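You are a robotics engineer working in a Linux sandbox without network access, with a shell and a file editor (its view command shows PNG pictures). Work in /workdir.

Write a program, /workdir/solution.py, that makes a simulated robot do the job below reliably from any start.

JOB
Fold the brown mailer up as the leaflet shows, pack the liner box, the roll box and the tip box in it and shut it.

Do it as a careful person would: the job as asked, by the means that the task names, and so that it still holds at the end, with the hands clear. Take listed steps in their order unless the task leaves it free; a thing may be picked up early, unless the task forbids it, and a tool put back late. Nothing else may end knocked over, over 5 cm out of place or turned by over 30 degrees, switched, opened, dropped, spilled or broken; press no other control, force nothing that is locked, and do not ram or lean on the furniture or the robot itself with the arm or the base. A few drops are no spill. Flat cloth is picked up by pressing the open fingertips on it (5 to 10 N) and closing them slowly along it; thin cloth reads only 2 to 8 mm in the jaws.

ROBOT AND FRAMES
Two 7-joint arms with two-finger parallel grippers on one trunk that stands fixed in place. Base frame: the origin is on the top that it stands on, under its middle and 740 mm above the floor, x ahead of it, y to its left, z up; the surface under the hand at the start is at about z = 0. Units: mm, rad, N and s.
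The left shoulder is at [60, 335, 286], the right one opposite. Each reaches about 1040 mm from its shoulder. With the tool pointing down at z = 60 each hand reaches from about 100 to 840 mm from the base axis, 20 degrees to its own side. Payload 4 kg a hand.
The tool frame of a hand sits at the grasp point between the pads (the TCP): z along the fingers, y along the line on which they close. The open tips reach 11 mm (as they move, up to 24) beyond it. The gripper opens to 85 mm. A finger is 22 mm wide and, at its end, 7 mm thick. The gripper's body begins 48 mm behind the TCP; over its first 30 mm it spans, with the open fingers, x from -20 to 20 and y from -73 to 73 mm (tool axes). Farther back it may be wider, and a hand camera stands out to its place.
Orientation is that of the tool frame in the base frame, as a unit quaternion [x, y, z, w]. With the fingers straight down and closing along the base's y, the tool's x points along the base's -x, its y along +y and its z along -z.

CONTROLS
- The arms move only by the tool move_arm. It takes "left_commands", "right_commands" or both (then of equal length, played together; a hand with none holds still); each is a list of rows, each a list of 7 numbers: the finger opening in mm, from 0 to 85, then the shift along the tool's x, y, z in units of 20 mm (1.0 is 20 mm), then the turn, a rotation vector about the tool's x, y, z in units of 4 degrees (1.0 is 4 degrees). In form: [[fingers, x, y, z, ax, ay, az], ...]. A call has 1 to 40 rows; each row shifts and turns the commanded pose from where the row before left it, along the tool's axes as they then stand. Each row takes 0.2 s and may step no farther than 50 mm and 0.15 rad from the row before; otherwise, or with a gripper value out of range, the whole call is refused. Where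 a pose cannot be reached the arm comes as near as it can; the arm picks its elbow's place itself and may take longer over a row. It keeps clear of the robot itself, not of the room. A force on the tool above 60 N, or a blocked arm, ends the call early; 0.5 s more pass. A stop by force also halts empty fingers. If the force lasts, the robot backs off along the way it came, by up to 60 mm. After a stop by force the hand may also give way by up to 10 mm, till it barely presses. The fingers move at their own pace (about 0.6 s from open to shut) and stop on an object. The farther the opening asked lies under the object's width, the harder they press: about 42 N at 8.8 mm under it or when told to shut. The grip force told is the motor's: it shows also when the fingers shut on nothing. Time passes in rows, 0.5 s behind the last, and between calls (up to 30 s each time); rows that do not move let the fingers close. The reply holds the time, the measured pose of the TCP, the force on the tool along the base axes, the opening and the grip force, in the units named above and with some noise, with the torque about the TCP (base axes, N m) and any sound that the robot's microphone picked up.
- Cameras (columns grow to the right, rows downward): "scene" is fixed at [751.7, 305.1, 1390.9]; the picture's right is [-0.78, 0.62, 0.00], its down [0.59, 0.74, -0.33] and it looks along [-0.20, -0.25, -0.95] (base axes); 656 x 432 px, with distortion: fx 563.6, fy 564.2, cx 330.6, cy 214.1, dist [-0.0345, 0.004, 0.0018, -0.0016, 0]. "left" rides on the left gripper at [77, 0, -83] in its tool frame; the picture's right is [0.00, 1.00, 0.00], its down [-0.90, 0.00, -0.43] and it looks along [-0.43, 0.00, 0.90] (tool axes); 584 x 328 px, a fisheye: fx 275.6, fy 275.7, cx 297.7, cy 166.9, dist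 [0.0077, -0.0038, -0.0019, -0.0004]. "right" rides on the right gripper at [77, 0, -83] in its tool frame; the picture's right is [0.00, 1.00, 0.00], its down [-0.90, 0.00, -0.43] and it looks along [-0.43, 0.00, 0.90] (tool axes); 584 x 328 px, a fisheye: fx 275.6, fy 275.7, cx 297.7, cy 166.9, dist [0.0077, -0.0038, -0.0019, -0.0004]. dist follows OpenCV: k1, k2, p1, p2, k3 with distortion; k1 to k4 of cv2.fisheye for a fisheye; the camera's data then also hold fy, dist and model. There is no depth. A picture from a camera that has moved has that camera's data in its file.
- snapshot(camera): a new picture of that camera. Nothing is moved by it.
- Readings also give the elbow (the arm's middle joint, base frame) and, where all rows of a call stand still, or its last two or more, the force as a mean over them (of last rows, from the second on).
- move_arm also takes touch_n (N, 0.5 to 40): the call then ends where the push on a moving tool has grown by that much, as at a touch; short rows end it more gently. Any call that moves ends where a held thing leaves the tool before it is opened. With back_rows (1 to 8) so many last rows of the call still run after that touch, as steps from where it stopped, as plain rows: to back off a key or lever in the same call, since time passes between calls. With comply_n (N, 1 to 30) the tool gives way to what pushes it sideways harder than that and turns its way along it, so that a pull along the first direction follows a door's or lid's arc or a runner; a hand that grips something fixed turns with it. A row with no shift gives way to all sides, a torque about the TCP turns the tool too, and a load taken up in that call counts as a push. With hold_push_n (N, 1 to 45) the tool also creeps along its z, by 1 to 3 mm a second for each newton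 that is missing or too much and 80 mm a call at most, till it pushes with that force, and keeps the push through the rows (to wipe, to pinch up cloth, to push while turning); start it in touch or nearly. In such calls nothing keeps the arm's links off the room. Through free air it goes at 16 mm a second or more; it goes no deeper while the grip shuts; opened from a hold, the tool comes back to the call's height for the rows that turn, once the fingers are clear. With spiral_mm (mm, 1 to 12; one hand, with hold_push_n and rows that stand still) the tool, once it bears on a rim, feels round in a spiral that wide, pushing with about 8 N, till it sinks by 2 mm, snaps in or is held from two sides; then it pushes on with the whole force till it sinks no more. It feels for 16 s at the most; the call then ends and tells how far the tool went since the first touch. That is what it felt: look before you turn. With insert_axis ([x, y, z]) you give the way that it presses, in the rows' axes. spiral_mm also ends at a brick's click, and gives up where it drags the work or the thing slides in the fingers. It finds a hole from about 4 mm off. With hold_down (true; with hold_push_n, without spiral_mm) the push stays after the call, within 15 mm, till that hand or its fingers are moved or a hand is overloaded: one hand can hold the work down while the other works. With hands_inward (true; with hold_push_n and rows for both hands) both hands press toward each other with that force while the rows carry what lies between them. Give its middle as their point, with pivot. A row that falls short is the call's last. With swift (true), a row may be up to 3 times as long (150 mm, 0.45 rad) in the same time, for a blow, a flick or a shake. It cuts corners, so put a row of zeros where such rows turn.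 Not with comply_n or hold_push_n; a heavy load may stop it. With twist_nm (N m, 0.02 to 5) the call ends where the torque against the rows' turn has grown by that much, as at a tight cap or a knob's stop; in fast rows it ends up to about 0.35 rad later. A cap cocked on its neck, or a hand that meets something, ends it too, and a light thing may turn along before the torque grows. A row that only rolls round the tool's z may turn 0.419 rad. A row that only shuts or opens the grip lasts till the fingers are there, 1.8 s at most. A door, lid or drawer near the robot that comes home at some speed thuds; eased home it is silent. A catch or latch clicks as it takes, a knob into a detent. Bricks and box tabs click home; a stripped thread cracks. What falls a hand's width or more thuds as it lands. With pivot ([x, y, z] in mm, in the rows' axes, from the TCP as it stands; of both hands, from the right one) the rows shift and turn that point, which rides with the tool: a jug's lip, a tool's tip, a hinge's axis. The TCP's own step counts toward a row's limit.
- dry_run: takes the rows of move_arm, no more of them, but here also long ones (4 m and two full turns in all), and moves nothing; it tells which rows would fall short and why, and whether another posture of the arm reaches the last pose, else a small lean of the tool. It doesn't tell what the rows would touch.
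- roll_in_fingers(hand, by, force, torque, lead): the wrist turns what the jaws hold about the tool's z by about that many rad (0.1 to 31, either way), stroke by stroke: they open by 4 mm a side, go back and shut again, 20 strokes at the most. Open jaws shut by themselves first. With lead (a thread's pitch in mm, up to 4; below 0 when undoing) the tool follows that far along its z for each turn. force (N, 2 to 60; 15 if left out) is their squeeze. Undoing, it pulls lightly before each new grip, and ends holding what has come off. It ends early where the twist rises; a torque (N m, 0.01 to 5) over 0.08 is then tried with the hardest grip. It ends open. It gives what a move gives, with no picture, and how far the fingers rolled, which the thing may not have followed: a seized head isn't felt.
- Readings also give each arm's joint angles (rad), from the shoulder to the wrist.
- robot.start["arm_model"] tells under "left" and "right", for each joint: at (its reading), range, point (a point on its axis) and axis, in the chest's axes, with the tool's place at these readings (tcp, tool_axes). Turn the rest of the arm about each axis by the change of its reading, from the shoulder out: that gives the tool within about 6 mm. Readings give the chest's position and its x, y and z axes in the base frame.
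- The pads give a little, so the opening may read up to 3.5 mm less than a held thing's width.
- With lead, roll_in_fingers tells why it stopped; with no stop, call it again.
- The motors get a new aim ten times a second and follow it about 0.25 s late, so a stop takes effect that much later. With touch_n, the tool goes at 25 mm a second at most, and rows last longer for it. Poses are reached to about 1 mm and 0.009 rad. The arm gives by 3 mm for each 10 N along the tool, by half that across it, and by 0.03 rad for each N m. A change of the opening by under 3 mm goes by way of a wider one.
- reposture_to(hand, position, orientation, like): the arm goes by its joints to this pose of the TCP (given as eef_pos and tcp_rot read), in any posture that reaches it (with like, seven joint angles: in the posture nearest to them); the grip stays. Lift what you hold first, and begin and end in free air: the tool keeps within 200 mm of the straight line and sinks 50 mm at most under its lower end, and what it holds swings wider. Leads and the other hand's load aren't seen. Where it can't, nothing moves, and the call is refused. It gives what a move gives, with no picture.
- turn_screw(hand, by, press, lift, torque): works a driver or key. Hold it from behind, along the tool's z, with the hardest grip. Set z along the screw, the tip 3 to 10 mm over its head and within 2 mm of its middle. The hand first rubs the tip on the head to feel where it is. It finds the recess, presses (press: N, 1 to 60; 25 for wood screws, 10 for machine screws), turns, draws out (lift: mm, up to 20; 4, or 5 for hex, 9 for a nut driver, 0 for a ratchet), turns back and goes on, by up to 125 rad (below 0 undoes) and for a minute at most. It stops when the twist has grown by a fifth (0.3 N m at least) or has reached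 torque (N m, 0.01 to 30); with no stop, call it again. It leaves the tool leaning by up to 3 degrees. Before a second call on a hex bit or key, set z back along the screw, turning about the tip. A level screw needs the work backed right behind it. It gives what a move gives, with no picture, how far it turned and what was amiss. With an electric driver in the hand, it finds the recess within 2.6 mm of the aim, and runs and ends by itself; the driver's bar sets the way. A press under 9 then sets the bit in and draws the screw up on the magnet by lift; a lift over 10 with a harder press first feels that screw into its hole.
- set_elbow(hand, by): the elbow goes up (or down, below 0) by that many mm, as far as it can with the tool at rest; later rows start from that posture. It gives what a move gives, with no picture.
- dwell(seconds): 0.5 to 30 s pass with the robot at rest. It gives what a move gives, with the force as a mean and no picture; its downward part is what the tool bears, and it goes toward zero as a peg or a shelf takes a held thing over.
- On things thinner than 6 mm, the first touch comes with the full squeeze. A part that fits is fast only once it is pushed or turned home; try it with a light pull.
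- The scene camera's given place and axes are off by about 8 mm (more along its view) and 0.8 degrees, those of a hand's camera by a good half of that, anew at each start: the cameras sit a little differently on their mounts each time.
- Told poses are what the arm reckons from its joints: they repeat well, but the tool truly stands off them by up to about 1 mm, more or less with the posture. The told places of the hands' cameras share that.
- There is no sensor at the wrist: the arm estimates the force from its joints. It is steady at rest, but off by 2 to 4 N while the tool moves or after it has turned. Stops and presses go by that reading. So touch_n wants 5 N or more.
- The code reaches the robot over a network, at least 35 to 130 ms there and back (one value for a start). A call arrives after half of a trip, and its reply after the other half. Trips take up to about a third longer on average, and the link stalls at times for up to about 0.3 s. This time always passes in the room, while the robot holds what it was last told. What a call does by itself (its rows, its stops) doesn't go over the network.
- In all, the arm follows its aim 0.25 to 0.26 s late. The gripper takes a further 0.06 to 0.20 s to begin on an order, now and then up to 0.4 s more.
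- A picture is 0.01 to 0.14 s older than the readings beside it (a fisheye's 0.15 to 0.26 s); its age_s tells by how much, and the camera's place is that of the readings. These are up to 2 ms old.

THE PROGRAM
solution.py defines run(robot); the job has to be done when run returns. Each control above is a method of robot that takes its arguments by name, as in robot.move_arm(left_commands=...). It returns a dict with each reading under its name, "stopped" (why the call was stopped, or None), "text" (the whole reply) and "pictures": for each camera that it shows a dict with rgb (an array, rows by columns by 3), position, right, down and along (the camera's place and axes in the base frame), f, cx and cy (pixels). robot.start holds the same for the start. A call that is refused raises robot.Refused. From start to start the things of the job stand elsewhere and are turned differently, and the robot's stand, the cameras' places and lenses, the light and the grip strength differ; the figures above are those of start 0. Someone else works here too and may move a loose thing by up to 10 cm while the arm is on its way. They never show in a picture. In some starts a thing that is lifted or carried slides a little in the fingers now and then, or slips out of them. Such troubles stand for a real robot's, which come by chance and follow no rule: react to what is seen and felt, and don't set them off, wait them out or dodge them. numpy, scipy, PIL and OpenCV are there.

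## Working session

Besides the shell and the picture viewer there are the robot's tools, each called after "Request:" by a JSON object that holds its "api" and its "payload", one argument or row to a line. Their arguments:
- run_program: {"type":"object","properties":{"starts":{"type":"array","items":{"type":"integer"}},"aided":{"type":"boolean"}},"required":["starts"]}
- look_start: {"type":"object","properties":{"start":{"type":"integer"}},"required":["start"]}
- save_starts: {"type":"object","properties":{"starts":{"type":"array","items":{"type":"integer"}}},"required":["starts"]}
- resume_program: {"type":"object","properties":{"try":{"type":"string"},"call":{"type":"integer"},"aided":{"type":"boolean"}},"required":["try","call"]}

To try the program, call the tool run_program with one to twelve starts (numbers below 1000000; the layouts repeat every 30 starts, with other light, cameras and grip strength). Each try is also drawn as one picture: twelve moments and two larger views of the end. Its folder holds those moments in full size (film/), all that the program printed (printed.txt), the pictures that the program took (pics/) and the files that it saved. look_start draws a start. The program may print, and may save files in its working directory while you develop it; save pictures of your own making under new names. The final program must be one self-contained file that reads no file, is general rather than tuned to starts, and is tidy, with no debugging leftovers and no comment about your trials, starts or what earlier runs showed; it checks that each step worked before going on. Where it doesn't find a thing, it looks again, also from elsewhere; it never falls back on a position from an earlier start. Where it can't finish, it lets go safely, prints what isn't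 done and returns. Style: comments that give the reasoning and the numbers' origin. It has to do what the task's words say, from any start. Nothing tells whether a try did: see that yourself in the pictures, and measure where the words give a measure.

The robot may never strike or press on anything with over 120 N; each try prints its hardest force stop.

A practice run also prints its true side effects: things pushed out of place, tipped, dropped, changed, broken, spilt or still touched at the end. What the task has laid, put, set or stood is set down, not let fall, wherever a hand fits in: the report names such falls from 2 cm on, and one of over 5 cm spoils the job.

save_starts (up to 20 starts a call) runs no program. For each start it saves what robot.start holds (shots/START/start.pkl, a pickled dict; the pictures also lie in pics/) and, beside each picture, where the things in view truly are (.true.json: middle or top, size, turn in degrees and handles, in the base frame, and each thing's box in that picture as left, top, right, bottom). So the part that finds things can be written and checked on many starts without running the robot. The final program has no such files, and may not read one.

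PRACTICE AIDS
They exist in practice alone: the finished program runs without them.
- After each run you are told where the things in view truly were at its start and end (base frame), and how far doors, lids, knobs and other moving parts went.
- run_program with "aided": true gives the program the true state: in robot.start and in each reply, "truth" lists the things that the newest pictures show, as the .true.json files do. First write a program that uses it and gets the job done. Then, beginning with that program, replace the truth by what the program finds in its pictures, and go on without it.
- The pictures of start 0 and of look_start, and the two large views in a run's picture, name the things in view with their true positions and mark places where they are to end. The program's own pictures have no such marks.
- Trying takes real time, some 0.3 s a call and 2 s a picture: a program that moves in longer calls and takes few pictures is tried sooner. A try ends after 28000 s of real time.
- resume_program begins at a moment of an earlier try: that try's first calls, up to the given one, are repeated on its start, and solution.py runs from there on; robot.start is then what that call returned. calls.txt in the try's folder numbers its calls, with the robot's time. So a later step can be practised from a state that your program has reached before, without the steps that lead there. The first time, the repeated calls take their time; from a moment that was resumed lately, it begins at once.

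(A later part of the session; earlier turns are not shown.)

```bash
cd /workdir; cat src/1_geometry.py src/2_model.py
```

```text
"""Fold the brown mailer, pack the three small boxes in it and shut it.

The blank is first slid round until its lid points away from the robot, so
that each hand has one side of it to itself.  The folds then follow the
leaflet: front and back wall, ears, side walls, (packing,) wings and tuck
flap, lid.  The hand cameras locate the mailer and check it after every step.

Lengths are mm and angles degrees.  The mailer's frame has its origin on the
table under the middle of the base panel, X along the base's length and Y
toward the lid.  `side` is +1 for the +X side, which the right hand serves,
and -1 for the other.
"""
import itertools
import re
from typing import NamedTuple

import cv2
import numpy as np
from scipy.optimize import least_squares
from scipy.spatial.transform import Rotation

HANDS = ('left', 'right')
HAND = {1: 'right', -1: 'left'}
OTHER = {'left': 'right', 'right': 'left'}
SHOULDER = {'left': np.array([60., 335., 286.]), 'right': np.array([60., -335., 286.])}


class Trouble(Exception):
    """A step went wrong in a way that looking again and repeating it may mend."""


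class GiveUp(Exception):
    """The job cannot be finished."""


# ------------------------------------------------------------------ geometry

def vec(*numbers):
    return np.array(numbers, float)


def sind(angle):
    return np.sin(np.radians(angle))


def cosd(angle):
    return np.cos(np.radians(angle))


def heading(v):
    return np.degrees(np.arctan2(v[1], v[0]))


def wrap(angle, period=360):
    return (angle + period / 2) % period - period / 2


def norm(v):
    return np.linalg.norm(v, axis=-1)


def turn(axis, angle):
    """Rotation matrix about a unit axis."""
    return Rotation.from_rotvec(vec(*axis) * np.radians(angle)).as_matrix()


class Pose(NamedTuple):
    """The TCP's place, the tool's axes (as columns) and the finger opening."""
    p: np.ndarray
    R: np.ndarray
    gap: float

    def shifted(self, *by):
        return Pose(self.p + vec(*by), self.R, self.gap)

    def raised(self, z):
        return self.shifted(0, 0, max(0, z - self.p[2]))

    def opened(self, gap):
        return Pose(self.p, self.R, gap)

    @property
    def tip(self):
        return self.p + self.R[:, 2] * tip_length(self.gap)


class Frame:
    """A place on the table with a heading."""

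    def __init__(self, x=0., y=0., yaw=0.):
        self.origin, self.yaw, self.R = vec(x, y, 0), yaw, turn((0, 0, 1), yaw)

    def out(self, thing):
        """Points or a pose, from this frame into the base frame."""
        if isinstance(thing, Pose):
            return Pose(self.out(thing.p), self.R @ thing.R, thing.gap)
        return np.asarray(thing) @ self.R.T + self.origin

    def into(self, thing):
        """Points or a pose, from the base frame into this one."""
        if isinstance(thing, Pose):
            return Pose(self.into(thing.p), self.R.T @ thing.R, thing.gap)
        return (np.asarray(thing) - self.origin) @ self.R

    def moved(self, dx, dy, dyaw=0.):
        return Frame(self.origin[0] + dx, self.origin[1] + dy, self.yaw + dyaw)


BASE = Frame()


def tip_length(gap):
    """How far the fingertips reach beyond the TCP: they swing forward as they shut."""
    return float(np.interp(gap, (0, 10, 20, 30, 40, 50, 60, 70, 80, 85),
                           (24.2, 24.1, 23.6, 22.8, 21.7, 20.1, 18.1, 15.6, 12.5, 10.8)))


def tilted(rotvec, azimuth):
    """Tool axes: fingers down, camera toward `azimuth`, then tipped by `rotvec`."""
    c, s = cosd(azimuth), sind(azimuth)
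    return Rotation.from_rotvec(rotvec).as_matrix() @ np.array([[c, s, 0], [s, -c, 0], [0, 0, -1]])


def tipping(up):
    """The rotation vector that takes the vertical into the direction `up`."""
    axis = np.cross((0, 0, 1), up)
    return axis / max(norm(axis), 1e-9) * np.arctan2(norm(axis), up[2])


def lean(to_x, to_y, azimuth):
    """Tool axes of a hand whose body leans by these angles toward +x and +y."""
    return tilted(tipping(vec(np.tan(np.radians(to_x)), np.tan(np.radians(to_y)), 1)), azimuth)


def upright(azimuth):
    return lean(0, 0, azimuth)


def tip_at(point, R, gap=0, offset=(0, 0, 0)):
    """The pose that puts the fingertips' middle, plus `offset` in tool axes, at `point`."""
    return Pose(vec(*point) - R @ (vec(0, 0, tip_length(gap)) + offset), R, gap)


# The shut fingers end in a block of 22 x 14 that widens to 24 within 5 mm.
TIP_CORNERS = np.array([(x, y, z) for x in (-11, 11) for y, z in ((7, 0), (-7, 0), (12, -5), (-12, -5))], float)


def tip_against(point, normal, R):
    """The pose in which the shut fingertips just touch the plane through `point`, on its `normal` side."""
    return tip_at(point - normal * (TIP_CORNERS @ R.T @ normal).min(), R)


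def tip_over(x, y, z, R):
    """The pose with the shut fingertips over (x, y) and their lowest corner at height z."""
    return tip_against(vec(x, y, z), vec(0, 0, 1), R)


# -------------------------------------------------------------- the things

# Length and width of the small boxes; all are BOX_HEIGHT high.
BOXES = {'roll box': (85, 44), 'tip box': (75, 46), 'liner box': (110, 40)}
BOX_HEIGHT = 16

# The blank's measures, taken from top views of it.  The card is 3 thick and
# its creases act as hinges in its middle plane.
HALF_CARD = 1.5
HALF_LENGTH, HALF_WIDTH = 98.3, 59
WALL = 71
RIM = WALL + HALF_CARD
LID_LENGTH = 114.5


class Panel(NamedTuple):
    """A stiff part of the blank: the panel it hangs on, its crease and its outline when flat."""
    parent: object
    crease: tuple
    axis: tuple
    outline: list


def rectangle(x0, x1, y0, y1):
    return [(x0, y0), (x1, y0), (x1, y1), (x0, y1)]


def make_panels():
    panels = {
        'base': Panel(None, (0, 0), (1, 0), rectangle(-98.3, 98.3, -59, 59)),
        'front': Panel('base', (0, -59), (-1, 0), rectangle(-96.5, 96.5, -130, -59)),
        'back': Panel('base', (0, 59), (1, 0), rectangle(-96.5, 96.5, 59, 130)),
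        'lid': Panel('back', (0, 130), (1, 0), rectangle(-87, 87, 130, 244.5)),
        'tuck': Panel('lid', (0, 244.5), (1, 0), [(-83, 244.5), (83, 244.5), (83, 292), (77, 303), (66, 309),
                                                 (-66, 309), (-77, 303), (-83, 292)]),
    }
    ear = [(95, 62.6), (150, 62.6), (150, 112), (125, 126), (95, 129)]
    for side in HAND:
        for name, parent, crease, outline in (
                ('front ear', 'front', 95, [(x, -y) for x, y in ear]),
                ('back ear', 'back', 95, ear),
                ('wing', 'lid', 87, [(87, 133), (100, 135), (125, 150), (150, 182), (150, 217), (87, 238)]),
                ('outer wall', 'base', 98.3, rectangle(98.3, 169.3, -60, 60)),
                ('wall top', ('outer wall', side), 169.3, rectangle(169.3, 176, -57, 57)),
                ('inner wall', ('wall top', side), 176, [(176, -57), (246.5, -53), (246.5, 53), (176, 57)])):
            panels[name, side] = Panel(parent, (side * crease, 0), (0, -side), [(side * x, y) for x, y in outline])
    return panels


def outline_points(outline, spacing):
    corners = np.array(outline, float)
    return np.vstack([np.linspace(a, b, int(np.ceil(norm(b - a) / spacing)), endpoint=False)
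                      for a, b in zip(corners, np.roll(corners, -1, axis=0))])


PANELS = make_panels()
EDGES = {name: outline_points(panel.outline, 7) for name, panel in PANELS.items()}
EDGE_OWNER = np.repeat(np.arange(len(EDGES)), [len(points) for points in EDGES.values()])
EDGE_STARTS = np.flatnonzero(np.diff(EDGE_OWNER)) + 1


def folded_edges(frame, angles):
    """Points round every panel in the base frame, on its lower and on its upper face: (2, n, 3)."""
    placed, faces = {None: (np.eye(3), np.zeros(3))}, []
    for name, panel in PANELS.items():
        R, shift = placed[panel.parent]
        if angles.get(name):
            fold, crease = turn((*panel.axis, 0), angles[name]), vec(*panel.crease, HALF_CARD)
            R, shift = R @ fold, R @ (crease - fold @ crease) + shift
        placed[name] = R, shift
        lower = EDGES[name] @ R[:, :2].T + shift
        faces.append(np.stack([lower, lower + 2 * HALF_CARD * R[:, 2]]))
    return frame.out(np.concatenate(faces, axis=1))


def box_corners(name, frame, margin=(0, 0)):
    """The eight corners of a small box, whose frame lies under its middle; the first four are its foot."""
    x, y = vec(*BOXES[name]) / 2 + margin
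    return frame.out([(*corner, z) for z in (0, BOX_HEIGHT) for corner in rectangle(-x, x, -y, y)])


class Plan:
    """A raster over the table top, for top views and for finding free room."""
    CELL, X0, Y0, SHAPE = 5, -200, -850, (250, 300)

    @classmethod
    def cells(cls, points):
        return (np.asarray(points)[..., 1::-1] - (cls.Y0, cls.X0)) / cls.CELL

    @classmethod
    def points(cls):
        x, y = np.indices(cls.SHAPE) * cls.CELL
        return np.stack([x + cls.X0, y + cls.Y0, 0 * x], axis=-1).astype(float)

    @classmethod
    def cover(cls, outlines):
        covered = np.zeros(cls.SHAPE, np.uint8)
        for outline in outlines:
            cv2.fillPoly(covered, [np.round(cls.cells(outline)).astype(np.int32)], 1)
        return covered

    @classmethod
    def stamp(cls, outlines, radius):
        """Outlines that lie round the origin, as a kernel for filtering a raster."""
        row, column = -cls.X0 // cls.CELL + radius, -cls.Y0 // cls.CELL
        covered = cls.cover([np.asarray(outline) + (radius * cls.CELL, 0, 0) for outline in outlines])
        return covered[row - radius:row + radius + 1, column - radius:column + radius + 1]


def flat_outlines(frame):
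    return [frame.out([(x, y, 0) for x, y in panel.outline]) for panel in PANELS.values()]


def disc(radius):
    return cv2.getStructuringElement(cv2.MORPH_ELLIPSE, (2 * radius + 1, 2 * radius + 1))
```

```bash
cd /workdir; cat src/3_vision.py
```

```text
# -------------------------------------------------------------------- seeing

class View:
    """One picture, in colours relative to the grey of the table."""

    def __init__(self, camera, picture):
        self.camera, self.picture = camera, picture
        self.position = vec(*picture['position'])
        self.axes = np.array([picture['right'], picture['down'], picture['along']], float)
        rgb = cv2.GaussianBlur(np.asarray(picture['rgb'], np.float32)[..., :3], (0, 0), .8) + 1
        # Of what is well lit, the table is the large part that is least warm in colour.
        coarse = cv2.resize(rgb, None, fx=1 / 6, fy=1 / 6, interpolation=cv2.INTER_AREA).reshape(-1, 3)
        lit = coarse[coarse[:, 1] > .65 * np.percentile(coarse[:, 1], 85)]
        order = np.argsort(lit[:, 0] / lit[:, 2])
        red, green, blue = np.moveaxis(rgb / np.median(lit[order[len(lit) // 12:len(lit) // 3]], axis=0), -1, 0)
        self.light = (red + green + blue) / 3
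        self.red, self.blue = np.log(red / green), np.log(blue / green)
        # The card has log(R/G) = 0.18 and log(B/G) = -0.26 in sun and shade alike.
        warmth = (self.red - self.blue) / .44
        self.card = np.clip(warmth, 0, 1) * np.clip((2.3 - warmth) * 2, 0, 1) * np.clip(self.red * 10 + 1, 0, 1)
        # The lens's rim and the dark fingers, low in the picture, tell nothing about what is behind them.
        low = np.arange(len(rgb))[:, None] > picture['cy'] + 25
        self.blind = (self.light < .12) | (low & (self.light < .42) & (self.card < .7))
        self.card[self.blind] = .5

    def project(self, points, mount=np.zeros(6)):
        """Pixels of base-frame points.  `mount`: the camera's shift (mm) and turn (rad) from its told place."""
        q = ((points - self.position) @ self.axes.T - mount[:3]) @ Rotation.from_rotvec(mount[3:]).as_matrix()
        k = self.picture['dist']
        if self.picture['model'] == 'fisheye':
            radius = norm(q[..., :2]) + 1e-9
            angle = np.minimum(np.arctan2(radius, q[..., 2]), 1.5)
            xy = q[..., :2] * (angle * np.polyval([*k[3::-1], 1], angle ** 2) / radius)[..., None]
        else:
            x, y = np.moveaxis(np.clip(q[..., :2] / np.maximum(q[..., 2:], 1), -1.5, 1.5), -1, 0)
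            r2 = x * x + y * y
            scale = np.polyval([k[4], k[1], k[0], 1], r2)
            xy = np.stack([x * scale + 2 * k[2] * x * y + k[3] * (r2 + 2 * x * x),
                           y * scale + 2 * k[3] * x * y + k[2] * (r2 + 2 * y * y)], axis=-1)
        return xy * (self.picture['f'], self.picture['fy']) + (self.picture['cx'], self.picture['cy'])

    def colour(self, box):
        """About 1 on that box's print (blue, orange, green), 0 or less on the table and the card."""
        strength = {'roll box': self.blue / .4,
                    'tip box': (self.red + .69 * self.blue) / .25,
                    'liner box': -np.maximum(self.red, self.blue) / .3}[box]
        return strength * (self.light > .15)

    def silhouette(self, pixels):
        """What the mailer covers, given the pixels of folded_edges."""
        covered = np.zeros(self.card.shape, np.uint8)
        for face in (*pixels, pixels.mean(axis=0)):
            for outline in np.split(np.round(face * 8).astype(np.int32), EDGE_STARTS):
                cv2.fillPoly(covered, [outline], 1, shift=3)
        return covered


def sample(image, pixels, outside):
    pixels = pixels.astype(np.float32)
    return cv2.remap(image.astype(np.float32), pixels[..., 0], pixels[..., 1], cv2.INTER_LINEAR,
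                     borderMode=cv2.BORDER_CONSTANT, borderValue=outside)


def find_blank(views):
    """The flat blank's frame to about 10 mm, or None: its outline is slid and turned over a top view."""
    card, seen = np.zeros(Plan.SHAPE, np.float32), np.zeros(Plan.SHAPE, np.float32)
    for view in views:
        pixels = view.project(Plan.points())
        weight = 1 - sample(view.blind, pixels, 1)
        card, seen = card + weight * (sample(view.card, pixels, 0) - .4), seen + weight
    card /= np.maximum(seen, 1)
    best, found = .2, None
    for yaw in range(0, 360, 4):
        inside = Plan.stamp(flat_outlines(Frame(yaw=yaw)), 70)
        around = cv2.dilate(inside, disc(5)) - inside
        score = cv2.filter2D(card, -1, (inside.astype(np.float32) - around) / inside.sum(),
                             borderType=cv2.BORDER_CONSTANT)
        if score.max() > best:
            best, found = score.max(), Frame(*Plan.points().reshape(-1, 3)[score.argmax(), :2], yaw)
    return found


def find_box(name, view, mount, z=0):
    """Candidates for a small box that stands at height z, as (misfit in mm, frame).

    Each is printed in its own colour all round a white label, so the hull of
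    a coloured patch is its silhouette; a cuboid of the known size is fitted to it.
    """
    colour = view.colour(name)
    weak = (colour > .33).astype(np.uint8)
    weak &= cv2.dilate((cv2.blur(colour, (3, 3)) > .5).astype(np.uint8), disc(45))
    count, labels, stats, _ = cv2.connectedComponentsWithStats(cv2.morphologyEx(weak, cv2.MORPH_CLOSE, disc(2)))
    plan_pixels = view.project(Plan.points() + (0, 0, z + BOX_HEIGHT / 2), mount)
    directions = np.column_stack([cosd(np.arange(0, 360, 10)), sind(np.arange(0, 360, 10))])
    length, width = BOXES[name]
    candidates = []
    for label in np.flatnonzero(stats[1:count, cv2.CC_STAT_AREA] > 25) + 1:
        hull = cv2.convexHull(cv2.findNonZero((labels == label).astype(np.uint8)))
        inside = cv2.fillConvexPoly(np.zeros_like(weak), hull, 1)
        cells = Plan.points()[sample(inside, plan_pixels, 0) > .5][:, :2]
        if not .4 < len(cells) * Plan.CELL ** 2 / (length * width) < 3:
            continue
        extent = (hull[:, 0] @ directions.T).max(axis=0)
        mm_per_pixel = Plan.CELL * np.sqrt(len(cells) / inside.sum())

        def misses(x):
            corners = view.project(box_corners(name, Frame(*x)) + (0, 0, z), mount)
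            return ((corners @ directions.T).max(axis=0) - extent) * mm_per_pixel

        best = min((least_squares(misses, [*cells.mean(axis=0), yaw], loss='soft_l1', diff_step=1e-3)
                    for yaw in (30, 90, 150)), key=lambda result: result.cost)
        candidates.append((np.sqrt(np.mean(best.fun ** 2)), Frame(*best.x)))
    return candidates


def outline_offsets(view, pixels, reach):
    """Where the card really ends, along the normals of the modelled silhouette.

    Gives each silhouette point's index into the flattened `pixels`, its
    normal, the pixel at which an edge was found and whether one was.
    """
    normals = []
    for outline in np.split(pixels.mean(axis=0), EDGE_STARTS):
        along = np.roll(outline, -1, axis=0) - np.roll(outline, 1, axis=0)
        across = along[:, ::-1] * (1, -1) / (norm(along)[:, None] + 1e-9)
        normals.append(across * np.sign(np.sum(across * (outline - outline.mean(axis=0)), axis=1))[:, None])
    normals = np.vstack(normals)
    index = np.arange(len(normals)) + len(normals) * (np.sum((pixels[1] - pixels[0]) * normals, axis=1) > 0)
    points = pixels.reshape(-1, 2)[index]

    def along_normals(image, steps, outside):
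        return sample(image, points[:, None] + normals[:, None] * vec(*steps)[:, None], outside)

    free = along_normals(view.silhouette(pixels), (2.5, 5), 1).max(axis=1) < .3
    free &= along_normals(view.blind, (-3, 0, 3), 1).max(axis=1) < .3
    steps = np.arange(-reach - 2, reach + 2.1, .5)
    profile = along_normals(np.where(view.blind, np.nan, view.card), steps, np.nan)
    drop = np.nan_to_num(profile[:, :-6] - profile[:, 6:])
    steps = steps[3:-3]
    peak = np.argmax(drop * (1 - .25 * np.abs(steps) / reach), axis=1)
    weight = np.clip(drop - .6 * drop[np.arange(len(peak)), peak, None], 0, None) * (np.abs(steps - steps[peak, None]) <= 2)
    offset = weight @ steps / (weight.sum(axis=1) + 1e-9)
    return index[free], normals[free], (points + normals * offset[:, None])[free], drop.max(axis=1)[free] > .35


class Mailer:
    """What is known of the mailer (its frame and fold angles) and of how the cameras sit on their mounts."""
    # The hand cameras are off by some 4.5 mm and 0.45 degrees, the scene camera by about twice that.
    MOUNT_SPREAD = vec(4, 4, 4, .008, .008, .008)

    def __init__(self):
        self.frame, self.angles = None, {name: 0. for name in PANELS}
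        self.fixed = set()
        self.mounts = {camera: np.zeros(6) for camera in (*HANDS, 'scene')}

    def pixels(self, view, frame, angles):
        return view.project(folded_edges(frame, angles), self.mounts[view.camera])

    def overlap(self, views, frame, angles):
        """Card pixels inside the modelled silhouette, less the others inside it."""
        return sum(np.sum(view.card - .5, where=view.silhouette(self.pixels(view, frame, angles)) > 0)
                   for view in views)

    def scan(self, views, name, low, high):
        """Set one angle to where the silhouette suits best; among equals, nearest to what was expected."""
        self.angles[name] = max(
            [self.angles[name], *np.arange(low, high + 1., 8)],
            key=lambda a: self.overlap(views, self.frame, {**self.angles, name: a}) - abs(a - self.angles[name]))

    def search(self, views):
        """Find the mailer anew in its present shape, in case it was moved: up to 120 mm and 36 degrees."""
        for shift, steps, twist in ((30, 4, 18), (10, 2, 6)):
            shifts = np.arange(-steps, steps + 1) * shift
            self.frame = max((self.frame.moved(dx, dy, k * twist) for dx in shifts for dy in shifts for k in range(-2, 3)),
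                             key=lambda frame: self.overlap(views, frame, self.angles))

    def fit(self, views, free=(), calibrate=False, reaches=(16, 12, 8, 6, 4, 4, 3, 3)):
        """Draw the modelled silhouette onto the card's edges.  Gives the share of it that lies on them.

        Gauss-Newton with Cauchy weights, over the frame, the `free` angles and,
        to calibrate, the mounts: as the blank's size is known, views with the
        wrists turned opposite ways tell a camera's error from the blank's place.
        """
        cameras = sorted({view.camera for view in views}) if calibrate else []
        start = np.concatenate([[0, 0, 0], [self.angles[name] for name in free], *(self.mounts[c] for c in cameras)])
        spread = np.concatenate([[100, 100, 30], [8] * len(free), *(self.MOUNT_SPREAD for _ in cameras)])
        expected = np.where(np.arange(len(start)) < 3 + len(free), start, 0)

        def unpack(x):
            mounts = {**self.mounts, **dict(zip(cameras, x[3 + len(free):].reshape(-1, 6)))}
            return self.frame.moved(*x[:3]), {**self.angles, **dict(zip(free, x[3:]))}, mounts

        def pixels(x):
            frame, angles, mounts = unpack(x)
            points = folded_edges(frame, angles)
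            return [view.project(points, mounts[view.camera]) for view in views]

        x = start
        for reach in reaches:
            modelled = pixels(x)
            edges = [outline_offsets(view, p, reach) for view, p in zip(views, modelled)]
            found = np.concatenate([edge[3] for edge in edges])

            def misses(projected):
                return np.concatenate([np.sum((at - p.reshape(-1, 2)[index]) * normals, axis=1)
                                       for p, (index, normals, at, _) in zip(projected, edges)])

            miss = misses(modelled)
            slopes = np.column_stack([(miss - misses(pixels(x + step))) * 200 for step in np.diag(spread / 200)])
            change = np.zeros(len(x))
            for scale in (reach / 2, reach / 4, reach / 4):
                # Neighbouring points share their errors, hence the weight of a quarter.
                weight = .25 * found / (1 + ((miss - slopes @ change) / scale) ** 2)
                change = np.linalg.solve(slopes.T @ (slopes * weight[:, None]) + np.eye(len(x)),
                                         slopes.T @ (miss * weight) + (expected - x) / spread)
            x = x + change * spread
        self.frame, self.angles, self.mounts = unpack(x)
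        return np.sum(found & (np.abs(miss) < 2)) / max(len(found), 100)
```

```bash
cd /workdir; cat src/4_arms.py src/5_look.py
```

```text
# -------------------------------------------------------------------- moving

# The last joint stops where the camera points back at the arm's own elbow, so
# each hand turns only within the full circle that begins at this azimuth.
AZIMUTH_FROM = {'right': -130, 'left': -230}
# By the arm model, the wrist lies 310 behind the TCP and keeps 243 to 735 from the shoulder.
WRIST = 310
REACH = (260, 718)


def attitude(R, hand):
    """Base-frame tool axes as (tipping, azimuth), the azimuth within that wrist's own circle."""
    tip = tipping(-R[:, 2])
    azimuth = heading(Rotation.from_rotvec(-tip).apply(R[:, 0]))
    return tip, (azimuth - AZIMUTH_FROM[hand]) % 360 + AZIMUTH_FROM[hand]


def wrist_turn(pose, hand):
    """About how far the last joint is from the middle of its range at this base-frame pose."""
    return abs(attitude(pose.R, hand)[1] - heading(pose.p - SHOULDER[hand]))


def reaching(hand, point, azimuth, gap=0):
    """The base-frame pose with the tips at `point`, leaning no more than the arm needs, and that lean."""
    outward = vec(*point) - SHOULDER[hand]
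    across = turn((0, 0, 1), heading(outward))[:, 1]
    for angle in sorted(range(-30, 31), key=abs):
        pose = tip_at(point, turn(across, angle) @ upright(azimuth), gap)
        if REACH[0] < norm(pose.p - WRIST * pose.R[:, 2] - SHOULDER[hand]) < REACH[1]:
            break
    return pose, abs(angle)


def rows_between(a, b, count):
    """`count` equal move_arm rows that lead from one pose to the other."""
    rotvec = Rotation.from_matrix(a.R.T @ b.R).as_rotvec() / count
    rows, R = [], a.R
    for i in range(1, count + 1):
        gap = np.clip(a.gap + (b.gap - a.gap) * i / count, 0, 85)
        rows.append([float(n) for n in (gap, *(R.T @ (b.p - a.p) / count / 20), *(np.degrees(rotvec) / 4))])
        R = R @ Rotation.from_rotvec(rotvec).as_matrix()
    return rows


class Arms:
    """Moves the hands through poses given in the working frame, `self.frame`."""

    def __init__(self, robot):
        self.robot, self.reply, self.frame = robot, robot.start, BASE
        self.aim = {hand: self.measured(hand, self.gap(hand)) for hand in HANDS}
        self.held = {}
        self.pressing = set()
        self.clicks = 0

    def gap(self, hand):
        return float(np.clip(self.reply[hand + '_finger_gap'], 0, 85))

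    def measured(self, hand, gap):
        R = Rotation.from_quat(self.reply[hand + '_tcp_rot']).as_matrix()
        return Pose(vec(*self.reply[hand + '_eef_pos']), R, gap)

    def rebase(self, hand):
        """Rows are relative: take up the measured pose wherever the robot has changed its own aim."""
        self.aim[hand] = self.measured(hand, self.aim[hand].gap)

    def pose(self, hand):
        return self.frame.into(self.aim[hand])

    def tip(self, hand):
        return self.frame.into(self.measured(hand, self.gap(hand))).tip

    def call(self, control, **arguments):
        try:
            self.reply = getattr(self.robot, control)(**arguments)
        except self.robot.Refused as refusal:
            raise Trouble(f'{control} was refused: {refusal}')
        self.clicks += self.reply['text'].count('click')
        return self.reply

    def view(self, camera):
        return View(camera, self.call('snapshot', camera=camera)['pictures'][camera])

    def wait(self, seconds):
        self.call('dwell', seconds=seconds)

    def move(self, paths, step=40, **options):
        """Play {hand: poses} together, at most `step` mm a row.  Tells whether a touch ended it."""
        length = max(map(len, paths.values()))
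        goals = [{hand: self.frame.out(path[min(i, len(path) - 1)]) for hand, path in paths.items()}
                 for i in range(length)]
        for _ in range(6):
            rows, owner, aim = {hand: [] for hand in paths}, [], self.aim
            for i, goal in enumerate(goals):
                count = max(1, *(int(np.ceil(max(norm(goal[hand].p - aim[hand].p) / step,
                                                 Rotation.from_matrix(aim[hand].R.T @ goal[hand].R).magnitude() / .135)))
                                 for hand in paths))
                for hand in paths:
                    rows[hand] += rows_between(aim[hand], goal[hand], count)
                owner, aim = owner + [i] * count, goal
            self.aim.update(aim)
            row = self.play(rows, options)
            if row is None or 'touch_n' in options and 'as much as was asked' in self.reply['text']:
                return row is not None
            if 'held thing' not in self.reply['text']:
                raise Trouble(self.reply['stopped'])
            # The grip's watch also fires when card merely slides off the fingers: go on from there.
            goals = goals[owner[row]:]
        raise Trouble('the move was stopped again and again')

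    def play(self, rows, options):
        """Send rows, 40 to a call.  Gives the index of the row at which the robot stopped, if it did."""
        total = len(next(iter(rows.values())))
        for first in range(0, total, 40):
            reply = self.call('move_arm', **{hand + '_commands': part[first:first + 40] for hand, part in rows.items()},
                              **options)
            short = [float(mm) for mm in re.findall(r'short by ([\d.]+) mm', reply['text'])]
            lost = [hand for hand, width in self.held.items() if self.gap(hand) < width - 4.5]
            if reply['stopped'] or max(short, default=0) > 3 or lost:
                for hand in HANDS:
                    self.rebase(hand)
                if lost:
                    self.held.clear()
                    raise Trouble('the box slipped out of the fingers')
                if not reply['stopped']:
                    raise Trouble('a pose was out of reach')
                row = re.search(r'stopped in row (\d+)', reply['text'])
                return min(first + int(row.group(1)) - 1, total - 1) if row else first
        return None

    def go(self, hand, *poses, step=40, **options):
        return self.move({hand: poses}, step, **options)

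    def can_reach(self, paths):
        """Whether the robot says that it can follow {hand: poses}, which also keeps it clear of itself."""
        rows = {}
        for hand, path in paths.items():
            poses = [self.aim[hand], *map(self.frame.out, path)]
            poses += poses[-1:] * (max(map(len, paths.values())) - len(path))
            rows[hand + '_commands'] = [rows_between(a, b, 1)[0] for a, b in zip(poses, poses[1:])]
        try:
            return 'every row is in reach' in self.robot.dry_run(**rows)['text']
        except self.robot.Refused:
            return False

    def between(self, hand, a, b):
        """Poses from a on to b, the wrist turning the way round that its last joint allows."""
        (tip_a, from_a), (tip_b, to_b) = (attitude(self.frame.R @ pose.R, hand) for pose in (a, b))
        return [Pose(a.p + (b.p - a.p) * u, self.frame.R.T @ tilted(tip_a + (tip_b - tip_a) * u, from_a + (to_b - from_a) * u),
                     a.gap + (b.gap - a.gap) * u)
                for u in np.linspace(0, 1, 2 + int(abs(to_b - from_a) // 45))[1:]]

    def over(self, hand, pose, height):
        """The way to a pose: up till the TCP is at `height`, across, and down."""
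        start = self.pose(hand).raised(height)
        return [start, *self.between(hand, start, pose.raised(height)), pose]

    def travel(self, poses, height):
        self.move({hand: self.over(hand, pose, height) for hand, pose in poses.items()})

    def unwind(self):
        """Lift both hands and turn their cameras forward; a wrist may start at either end of its range."""
        paths = {}
        for side, hand in HAND.items():
            pose = self.pose(hand).raised(330)
            forearm = heading(pose.p - WRIST * pose.R[:, 2] - self.reply[hand + '_elbow'])
            rough = forearm + side * np.degrees(self.reply[hand + '_joint angles'][6])
            azimuth = rough + wrap(attitude(pose.R, hand)[1] - rough)
            paths[hand] = [pose] + [Pose(pose.p, upright(a), 0) for a in np.linspace(azimuth, 0, 5)[1:]]
        self.move(paths)

    def feel(self, hand, *by, newtons=6):
        """Move slowly by that much or until the tool touches something.  Tells whether it did."""
        return self.go(hand, self.pose(hand).shifted(*by), step=3, touch_n=newtons)

    def press(self, hand, newtons, direction=(0, 0, -1)):
        """Push, and keep pushing while the other hand works."""
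        pose = self.pose(hand)
        self.pressing.add(hand)
        self.go(hand, *[pose] * 8, hold_push_n=newtons, hold_down=True,
                insert_axis=[float(n) for n in pose.R.T @ direction])
        self.rebase(hand)
        if -vec(*self.reply[hand + '_contact_force']) @ self.frame.R @ direction < newtons / 2:
            raise Trouble('found nothing to press on')

    def let_go(self, hand, gap=None):
        """End a push, by opening or else by lifting.  The robot's aim lay deeper than the tool stood."""
        pose = self.pose(hand)
        if gap:
            self.go(hand, *[pose.opened(gap)] * 3)
        else:
            self.go(hand, pose.shifted(0, 0, 18))
        self.pressing.discard(hand)
        self.rebase(hand)


# ------------------------------------------------------- looking and sliding

# Here both arms reach every fold, and the base stays on the shallowest table.
WORKPLACE = Frame(335, 0, -90)
# Middle of the smallest circle round the blank: turned about it, the blank sweeps the least room.
PIVOT = vec(0, 52, 0)
# Pairs of opposite inside corners of the outline, each with the way out of it.
# Two shut fingertips that stand in such a pair cage the blank.
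CAGES = (((124, 134.5, 1, 0), (-124, 134.5, -1, 0)),
         ((161.5, -68.5, .7, -.7), (-161.5, 68.5, -.7, .7)),
         ((161.5, 68.5, .7, .7), (-161.5, -68.5, -.7, -.7)))
# Where fingertips stand on the table beside the blank to lift its walls.
FINGER_ROOM = (rectangle(240, 280, -30, 20), rectangle(-280, -240, -30, 20), rectangle(-50, -10, -160, -125))
# Middle of the two hands (x, y) and their cameras' azimuth.  The first three
# cover the table and show each camera the blank from opposite sides.
LOOKOUTS = ((240, 0, 0), (480, 0, 0), (330, 0, 180), (450, -200, 150), (330, 150, 30), (300, -250, 30))


class Bench:
    """Knows where the mailer and the boxes are, and looks for them."""

    def __init__(self, robot):
        self.arms, self.mailer = Arms(robot), Mailer()
        self.boxes, self.packed = {}, []
        self.footholds = []

    def look_from(self, x, y, azimuth, hands=HANDS):
        """Pictures from 400 above the table; the tips clear the upright lid (251) and the leaflet (265)."""
        arms = self.arms
        arms.frame = BASE
        poses = {hand: tip_at((x, y - side * 140, 290), upright(side * azimuth))
                 for side, hand in HAND.items() if hand in hands}
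        # The still row lets the arms settle, as a picture is up to 0.26 s old.
        arms.move({hand: arms.over(hand, pose, 314) + [pose] for hand, pose in poses.items()})
        return [arms.view(hand) for hand in hands]

    def survey(self, names, blank=False):
        """Find these boxes, and the flat blank if asked, looking from more and more places."""
        views = []
        for number, lookout in enumerate(LOOKOUTS):
            views += self.look_from(*lookout)
            if number < 2:
                continue
            if blank:
                self.mailer.frame = find_blank(views)
                if self.mailer.frame is None or self.mailer.fit(views, calibrate=True) < .7:
                    continue
            found = {name: self.agreed_box(name, views) for name in names}
            if None not in found.values():
                self.boxes.update(found)
                return
            if number == 2:
                views.append(self.arms.view('scene'))
        raise GiveUp('could not find all of: ' + ', '.join(['the mailer'] * blank + list(names)))

    def agreed_box(self, name, views):
        """The box's frame, if two views agree on it: the leaflet's drawings and things on the floor shift between views."""
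        seen = [(misfit, frame, i) for i, view in enumerate(views)
                for misfit, frame in find_box(name, view, self.mailer.mounts[view.camera])]
        for misfit, frame, i in sorted(seen, key=lambda candidate: candidate[0]):
            if misfit < 6 and any(j != i and other_misfit < 12 and norm(other.origin - frame.origin) < 20
                                  for other_misfit, other, j in seen):
                return frame
        return None

    def watch(self, folds=None, hands=HANDS):
        """Locate the mailer and measure its folds.

        `folds` gives, for those just worked on, the angle that is expected and
        the range to try.  Leaves the working frame on the mailer.
        """
        mailer, folds = self.mailer, folds or {}
        mailer.angles.update({name: angles[0] for name, angles in folds.items()})
        before = mailer.frame, dict(mailer.angles)
        free = [name for name in PANELS if name in folds or mailer.angles[name] and name not in mailer.fixed]
        views = []
        for lookout in ((325, 0, 180), (440, 0, 0)):
            views += self.look_from(*lookout, hands)
            for anew in (False, True):
                mailer.frame, mailer.angles = before[0], dict(before[1])
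                if anew:
                    mailer.search(views)
                    if not any(mailer.angles.values()):
                        mailer.frame = find_blank(views) or mailer.frame
                for name in [*folds] * 2:
                    mailer.scan(views, name, *folds[name][1:])
                if mailer.fit(views, free) > .6:
                    self.arms.frame = mailer.frame
                    return views
        raise GiveUp('the mailer is not where it was, or not in the shape that it should have')


def slide_path(frame, direction):
    """Frames that take the blank to the workplace: straight to the turning place, then round in that direction."""
    angle = wrap(WORKPLACE.yaw - frame.yaw)
    if abs(angle) > 60:
        angle = direction * (direction * angle % 360)
    start, end = frame.out(PIVOT), WORKPLACE.out(PIVOT)
    steps = [(point, frame.yaw) for point in np.linspace(start, end, 2 + int(norm(end - start) / 16))]
    steps += [(end, yaw) for yaw in frame.yaw + np.linspace(0, angle, 2 + int(abs(angle) / 5))[1:]]
    return [Frame(*(point - turn((0, 0, 1), yaw) @ PIVOT)[:2], yaw) for point, yaw in steps]


def swept_room(path):
    outlines = [outline for frame in path for outline in flat_outlines(frame)]
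    outlines += [WORKPLACE.out([(x, y, 0) for x, y in room]) for room in FINGER_ROOM]
    return cv2.dilate(Plan.cover(outlines), disc(3))


def cage_pose(hand, frame, corner, flip, out=0, z=-1.8):
    """A fingertip in that corner of the blank, or `out` mm out of it, and the hand's lean.

    It is aimed 1.8 below the table top, since it climbs onto the card unless it
    bears on the table a little.  The camera points inward unless flipped.
    """
    x, y, out_x, out_y = corner
    point = frame.out((x + out * out_x, y + out * out_y, z))
    pose, angle = reaching(hand, point, frame.yaw + 180 * ((x > 0) != flip))
    return tip_over(*point, pose.R), angle


def cage_strokes(path):
    """Ways to cage the blank as (frames of the path that it serves for, {hand: (corner, flip)}), best first."""
    strokes = []
    for rank, corners in enumerate(CAGES):
        for pair, flips in itertools.product((corners, corners[::-1]), itertools.product((False, True), repeat=2)):
            grips, count, worst = dict(zip(HANDS, zip(pair, flips))), 0, 0
            for frame in path:
                poses, leans = zip(*(cage_pose(hand, frame, *grips[hand]) for hand in HANDS))
                crossed = poses[0].p[1] < poses[1].p[1] - 25
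                if crossed or max(leans) > 9 or any(wrist_turn(pose, hand) > 160 or norm(pose.p[:2]) < 140
                                                    for hand, pose in zip(HANDS, poses)):
                    break
                count, worst = count + 1, max(worst, *leans)
            if count > 1:
                merit = count + 20 * (count == len(path)) - worst - 6 * (rank > 0) - 2 * sum(flips)
                strokes.append((merit, path[:count], grips))
    return [stroke[1:] for stroke in sorted(strokes, key=lambda stroke: -stroke[0])]


def slide_blank(bench, path):
    """One stroke along the path, as far as one cage serves."""
    arms = bench.arms
    arms.frame = BASE
    for frames, grips in cage_strokes(path):
        def poses(frame, *places):
            return {hand: [cage_pose(hand, frame, *grips[hand], out, z)[0] for out, z in places] for hand in HANDS}

        start = {hand: path[0] for hand, path in poses(frames[0], (18, 10)).items()}
        stroke = {hand: [cage_pose(hand, frame, *grips[hand])[0] for frame in frames] for hand in HANDS}
        if arms.can_reach({hand: arms.over(hand, start[hand], 200) + stroke[hand][::4] for hand in HANDS}):
            break
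    else:
        raise GiveUp('the blank lies where the hands cannot cage it')
    arms.travel(start, 200)
    arms.move(poses(frames[0], (18, .3), (0, .3), (0, -1.8)), step=8)
    arms.move(stroke)
    bench.mailer.frame = frames[-1]
    arms.move(poses(frames[-1], (2, .3), (10, .3), (10, 40)), step=15)
```

```bash
cd /workdir; cat src/6_boxes.py src/8_job.py
```

```text
# ---------------------------------------------------------- handling the boxes

# Tip heights: boxes are carried just clear of each other, so that one that
# slips out falls flat and not far; only over the mailer's rim (74) higher.
CARRY, OVER_RIM, HOVER = 40, 102, 115
# Where each box goes in the mailer: x, y, the height it stands at, the camera's
# azimuth and the hand's lean away from the nearer side wall.  The floor
# (180 x 115) has no room for all three plus the fingers, so the liner box lies across the others.
PLACES = {'roll box': (-33, 2, 3, -90, 8), 'tip box': (33, 2, 3, -90, -8), 'liner box': (0, -8, 19, 0, 0)}


def way_out(bench, point):
    """Places from `point` to free room before or beside the mailer, clear of its lid and wings and the robot's mast."""
    frame = bench.mailer.frame if bench.mailer.fixed else WORKPLACE
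    x, y, _ = frame.into(point)
    if abs(x) < 200 and y < -90:
        stops = [(x / 2, -150)]
    elif abs(x) < 200 and y < 60:
        stops = [(x, -50)]
    else:
        stops = [(np.sign(x) * 250, min(y, 250))] * bool(y > -50) + [(np.sign(x) * 245, -50)]
    return [frame.out((*stop, 0)) for stop in ((x, y), *stops)]


def way_to(bench, hand, point, azimuth, gap):
    """Base-frame poses that take a hand, empty or with a box, to above `point`; it turns in free room."""
    arms = bench.arms
    now = arms.aim[hand]

    def height(place):
        if hand not in arms.held:
            return HOVER
        x, y, _ = bench.mailer.frame.into(place)
        near = np.interp(max(abs(x) - 165, -y - 125), (0, 25), (1, 0)) * bool(bench.mailer.fixed)
        return CARRY + near * (OVER_RIM - CARRY)

    def leg(stops, azimuth):
        places = [place for a, b in zip(stops, stops[1:]) for place in np.linspace(a, b, 2 + int(norm(b - a) / 36))[1:]]
        return [reaching(hand, (*place[:2], height(place)), azimuth, gap)[0] for place in [stops[0], *places]]

    out, back = way_out(bench, now.tip), way_out(bench, point)[::-1]
    first, second = leg(out, attitude(now.R, hand)[1]), leg([out[-1], *back], azimuth)
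    first = [pose.raised(now.p[2]) for pose in first]
    return first + arms.between(hand, first[-1], second[0]) + second[1:]


def choose_grip(bench, name):
    """The hand and camera azimuth that take a box across its width with least lean and most room for the camera."""
    frame = bench.boxes[name]
    obstacles = [BASE.origin, *SHOULDER.values()]
    choices = []
    for hand, azimuth in itertools.product(HANDS, (frame.yaw, frame.yaw + 180)):
        pose, angle = reaching(hand, frame.origin, azimuth)
        camera = frame.origin + 80 * pose.R[:, 0]
        room = min(norm((camera - obstacle)[:2]) for obstacle in obstacles)
        inward = -pose.R[1, 0] * np.sign(frame.origin[1]) * (frame.origin[0] > 300)
        cost = (2 * angle + 3 * (hand == 'left') + max(0, 150 - room) / 8 + 3 * inward
                + max(0, wrist_turn(pose, hand) - 135))
        choices.append((cost, hand, azimuth))
    return [choice[1:] for choice in sorted(choices)]


def step_aside(bench, hand):
    """Take the idle arm out to its own side, where its upper arm stands upright and leaves the table free."""
    arms = bench.arms
    pose = tip_at((145, np.sign(SHOULDER[hand][1]) * 650, 330), upright(0))
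    if norm(arms.aim[hand].p - pose.p) > 20:
        start = arms.aim[hand].raised(314)
        corner = tip_at((400, SHOULDER[hand][1] * 1.2, 330), upright(0))
        arms.go(hand, start, *arms.between(hand, start, corner), pose)


def hover_over(bench, name):
    """Bring an open hand above the box and look at it from there.  Gives the hand and its azimuth."""
    arms, opening = bench.arms, BOXES[name][1] + 26
    arms.frame = BASE
    for _ in range(4):
        expected = bench.boxes[name]
        for hand, azimuth in choose_grip(bench, name):
            step_aside(bench, OTHER[hand])
            way = way_to(bench, hand, expected.origin, azimuth, opening)
            if norm((arms.tip(hand) - expected.origin)[:2]) < 130 and arms.tip(hand)[2] < 150:
                way = arms.between(hand, arms.pose(hand), way[-1])
            down = reaching(hand, (*expected.origin[:2], 8), azimuth, opening)[0]
            if arms.can_reach({hand: way[::-3][::-1] + [down]}):
                break
        else:
            raise GiveUp(f'neither hand can reach the {name}')
        arms.go(hand, *way, way[-1])
        seen = [candidate for candidate in find_box(name, arms.view(hand), bench.mailer.mounts[hand])
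                if norm(candidate[1].origin - expected.origin) < 160]
        if not seen:
            bench.survey([name])
            continue
        misfit, bench.boxes[name] = min(seen, key=lambda candidate: candidate[0])
        found = bench.boxes[name]
        if misfit < 2.5 and norm(found.origin - expected.origin) < 25 and abs(wrap(found.yaw - expected.yaw, 180)) < 15:
            return hand, azimuth + wrap(found.yaw - azimuth, 180)
    raise Trouble(f'got no clear view of the {name}')


def grip_height(name):
    """How high above a box's foot the tips take it; higher on the liner box, as they end over the other two."""
    return 8 if name == 'liner box' else 4


def pick(bench, name):
    """Take a box across its width.  Gives the hand."""
    arms, width = bench.arms, BOXES[name][1]
    hand, azimuth = hover_over(bench, name)
    x, y, _ = bench.boxes[name].origin
    R = reaching(hand, (x, y, 8), azimuth)[0].R
    # A leaning hand stays higher by as much as its lower finger dips.
    grip = tip_at((x, y, max(grip_height(name), 2.5 + 30 * abs(R[2, 1]) + 11 * abs(R[2, 0]))), R, width)
    arms.go(hand, grip.opened(width + 26).shifted(0, 0, 18))
    if arms.go(hand, grip.opened(width + 26), step=5, touch_n=10):
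        raise Trouble(f'a finger came down on the {name}')
    # 6 mm under the width squeezes with some 22 N: ample, and the carton keeps its shape.
    arms.go(hand, *[grip.opened(width - 6)] * 4)
    if not width - 4 < arms.gap(hand) < width + 4:
        raise Trouble(f'missed the {name}')
    arms.held[hand] = width
    arms.go(hand, arms.pose(hand).shifted(0, 0, 30), step=15)
    return hand


def set_down(bench, hand, pose, play):
    """Lower the box to where `pose` would have it, till it touches, and open the fingers by `play`."""
    arms = bench.arms
    arms.go(hand, pose.shifted(0, 0, 14), step=15)
    arms.feel(hand, 0, 0, -19, newtons=5)
    width = arms.held.pop(hand)
    arms.go(hand, *[arms.pose(hand).opened(width + play)] * 3)


def parking_place(bench, name, hand, taken):
    """The nearest free place for a box that is surely on the table and that the hand reaches upright."""
    points = Plan.points()
    free = Plan.cover([cv2.convexHull(np.array(bench.footholds, np.float32)[:, :2])[:, 0]]) & (1 - taken)
    others = Plan.cover([box_corners(other, frame, (8, 30))[:4] for other, frame in bench.boxes.items() if other != name])
    reach = norm(points[..., :2] - SHOULDER[hand][:2])
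    usable = (reach > REACH[0]) & (reach < REACH[1] - 20) & (points[..., 0] > 30) & (norm(points) > 150)
    for shoulder in SHOULDER.values():
        usable &= norm(points[..., :2] - shoulder[:2]) > 135
    best, place = np.inf, None
    for yaw in range(0, 180, 15):
        body, with_fingers = (Plan.stamp([box_corners(name, Frame(yaw=yaw), margin)[:4]], 16) for margin in ((3, 3), (3, 8)))
        fits = usable & (cv2.erode(free, body) > 0) & (cv2.dilate(others, with_fingers) == 0)
        # Near the trunk's own half of the table the mast is in the hand's way; outward is better.
        cost = np.where(fits, norm(points - bench.boxes[name].origin), np.inf)
        if cost.min() < best:
            best, place = cost.min(), Frame(*points.reshape(-1, 3)[cost.argmin(), :2], yaw)
    return place


def park(bench, name, taken):
    """Move a box out of the room that the blank will sweep."""
    arms, width = bench.arms, BOXES[name][1]
    hand = pick(bench, name)
    place = parking_place(bench, name, hand, taken)
    if place is None:
        raise GiveUp(f'there is no free place for the {name}')
    bench.boxes[name] = place
    azimuth = next(azimuth for which, azimuth in choose_grip(bench, name) if which == hand)
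    arms.go(hand, *way_to(bench, hand, place.origin, azimuth, width - 6))
    pose = tip_at(place.out((0, 0, grip_height(name))), upright(azimuth), width)
    set_down(bench, hand, pose.opened(width - 6), 14)
    arms.go(hand, arms.pose(hand).shifted(0, 0, HOVER))


def pack(bench, name):
    """Put a box in its place in the mailer."""
    arms, width = bench.arms, BOXES[name][1]
    hand = pick(bench, name)
    x, y, z, azimuth, tilt = PLACES[name]
    if azimuth == 0 and hand == 'left':
        azimuth = 180
    frame = bench.mailer.frame
    arms.go(hand, *way_to(bench, hand, frame.out((x, -50, 0)), frame.yaw + azimuth, width - 6))
    arms.frame = frame
    pose = tip_at((x, y, z + grip_height(name)), lean(tilt, 0, azimuth), width).opened(width - 6)
    arms.go(hand, pose.raised(OVER_RIM + 12), step=20)
    set_down(bench, hand, pose, 6)
    out = arms.pose(hand).shifted(*(-90 * pose.R[:, 2]))
    arms.go(hand, out, out.shifted(0, -30, 25), step=20)


# ------------------------------------------------------------------ the job

def recover(bench):
    """Let go of everything gently: a box is set down where it is, a pinch opened, a push ended."""
    arms = bench.arms
    for hand in HANDS:
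        try:
            if hand in arms.held:
                arms.feel(hand, 0, 0, -arms.tip(hand)[2], newtons=5)
                arms.go(hand, *[arms.pose(hand).opened(arms.held.pop(hand) + 8)] * 3)
            elif arms.gap(hand) > 1.2:
                arms.let_go(hand, min(85, arms.gap(hand) + 20))
            elif hand in arms.pressing:
                arms.let_go(hand)
            pose = arms.pose(hand)
            arms.go(hand, pose.shifted(*(-70 * pose.R[:, 2])), step=15)
        except Trouble as trouble:
            print(f'While letting go: {trouble}')


def until(bench, what, step, done, tries=3):
    """Do a step, and again if `done` then finds that it did not work."""
    for attempt in range(tries):
        try:
            step(attempt)
        except Trouble as trouble:
            print(f'{what}: {trouble}')
            recover(bench)
        if done():
            return
    raise GiveUp(f'{what}: no success in {tries} tries')


def fold_until(bench, what, step, folds, least):
    """Fold till the pictures show the angles in `least`; `folds` is as for Bench.watch."""
    def done():
        bench.watch(folds)
        return all(bench.mailer.angles[name] >= angle for name, angle in least.items())

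    until(bench, what, step, done)


def place_blank(bench):
    """Clear the blank's way of boxes, and slide and turn it to the workplace."""
    mailer = bench.mailer
    bench.arms.unwind()
    bench.survey(BOXES, blank=True)
    # The table surely lies under the arms' feet, the blank's base and the boxes, and so between them.
    bench.footholds = [shoulder + 45 * vec(cosd(a), sind(a), 0) for shoulder in SHOULDER.values() for a in range(0, 360, 45)]
    bench.footholds += [vec(-40, 0, 0), *flat_outlines(mailer.frame)[0], *(frame.origin for frame in bench.boxes.values())]

    def in_the_way(direction):
        room = swept_room(slide_path(mailer.frame, direction))
        return [name for name, frame in bench.boxes.items() if np.any(Plan.cover([box_corners(name, frame)[:4]]) & room)]

    direction = min((1, -1), key=lambda d: 70 * len(in_the_way(d)) + d * (WORKPLACE.yaw - mailer.frame.yaw) % 360)

    def step(attempt):
        path = slide_path(mailer.frame, direction)
        if not in_the_way(direction):
            return slide_blank(bench, path)
        for name in in_the_way(direction):
            park(bench, name, cv2.dilate(swept_room(path), disc(2)))

    def done():
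        bench.watch()
        return norm(mailer.frame.origin - WORKPLACE.origin) < 10 and abs(wrap(mailer.frame.yaw - WORKPLACE.yaw)) < 3

    until(bench, 'Turning the blank', step, done, tries=9)


def raise_front(bench):
    ears = {('front ear', side): (-20, -40, 8) for side in HAND}
    fold_until(bench, 'Front wall', lambda attempt: fold_front(bench, attempt), {'front': (86, 0, 104), **ears}, {'front': 68})


def raise_back(bench):
    folds = {'back': (78, 0, 96), 'lid': (-28, -48, 40), **{('back ear', side): (-16, -40, 8) for side in HAND}}
    fold_until(bench, 'Back wall', lambda attempt: fold_back(bench, attempt), folds, {'back': 62})


def swing_ears(bench):
    for side in HAND:
        ears = [('back ear', side), ('front ear', side)]
        fold_until(bench, 'Ears', lambda attempt: fold_ears(bench, side),
                   dict.fromkeys(ears, (87, -32, 96)), dict.fromkeys(ears, 65))


def roll_sides(bench):
    """The left wall, held by the base; then the right one, held by the left wall, as the hands would meet inside."""
    arms, mailer = bench.arms, bench.mailer
    hold_base(arms, 'right', 37, -3, lean(1, -17, -90))
    square_walls(arms, -1)
    fold_side(bench, -1)
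    mailer.angles.update(front=90, back=90, lid=-3)
    arms.let_go('right')
    bench.watch({'lid': (-3, -32, 24)}, hands=('right',))
    fold_side(bench, 1)
    mailer.angles.update(front=90, back=90)
    mailer.fixed.update(('front', 'back'))
    for side in HAND:
        leave_side(arms, side)
    bench.watch({'lid': (-3, -32, 24)})


def pack_boxes(bench):
    for name, (x, y, z, *_) in PLACES.items():
        def done():
            hand = min(HANDS, key=lambda hand: norm(bench.arms.aim[hand].p - bench.mailer.frame.origin))
            view = bench.watch(hands=(hand,))[0]
            places = [bench.mailer.frame.into(frame.origin) for _, frame in find_box(name, view, bench.mailer.mounts[hand], z)]
            return any(norm(place - (x, y, 0)) < 25 for place in places)

        until(bench, f'Packing the {name}', lambda attempt: pack(bench, name), done, tries=4)
    bench.watch()


def fold_wings(bench):
    for side in HAND:
        fold_until(bench, 'Wings', lambda attempt: fold_wing(bench, side),
                   {('wing', side): (94, -8, 104), 'lid': (-8, -32, 24)}, {('wing', side): 80})


def bend_tuck(bench):
    fold_until(bench, 'Tuck flap', lambda attempt: fold_tuck(bench, attempt),
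               {'tuck': (58, 0, 80), 'lid': (-10, -32, 24)}, {'tuck': 35})


def close_lid(bench):
    fold_until(bench, 'Lid', lambda attempt: shut_lid(bench, attempt),
               {'lid': (90, 0, 90), 'tuck': (90, 42, 106)}, {'lid': 85})


STEPS = (('turn the blank', place_blank), ('raise the front wall', raise_front), ('raise the back wall', raise_back),
         ('fold the ears in', swing_ears), ('roll the side walls in', roll_sides), ('pack the boxes', pack_boxes),
         ('fold the wings', fold_wings), ('fold the tuck flap', bend_tuck), ('shut the lid', close_lid))


def run(robot):
    bench = Bench(robot)
    for number, (_, step) in enumerate(STEPS):
        try:
            step(bench)
        except (GiveUp, Trouble) as reason:
            recover(bench)
            print(f'Stopped: {reason}.  Not done: ' + ', '.join(name for name, _ in STEPS[number:]) + '.')
            return
    print('The mailer is folded, packed and shut.')
```

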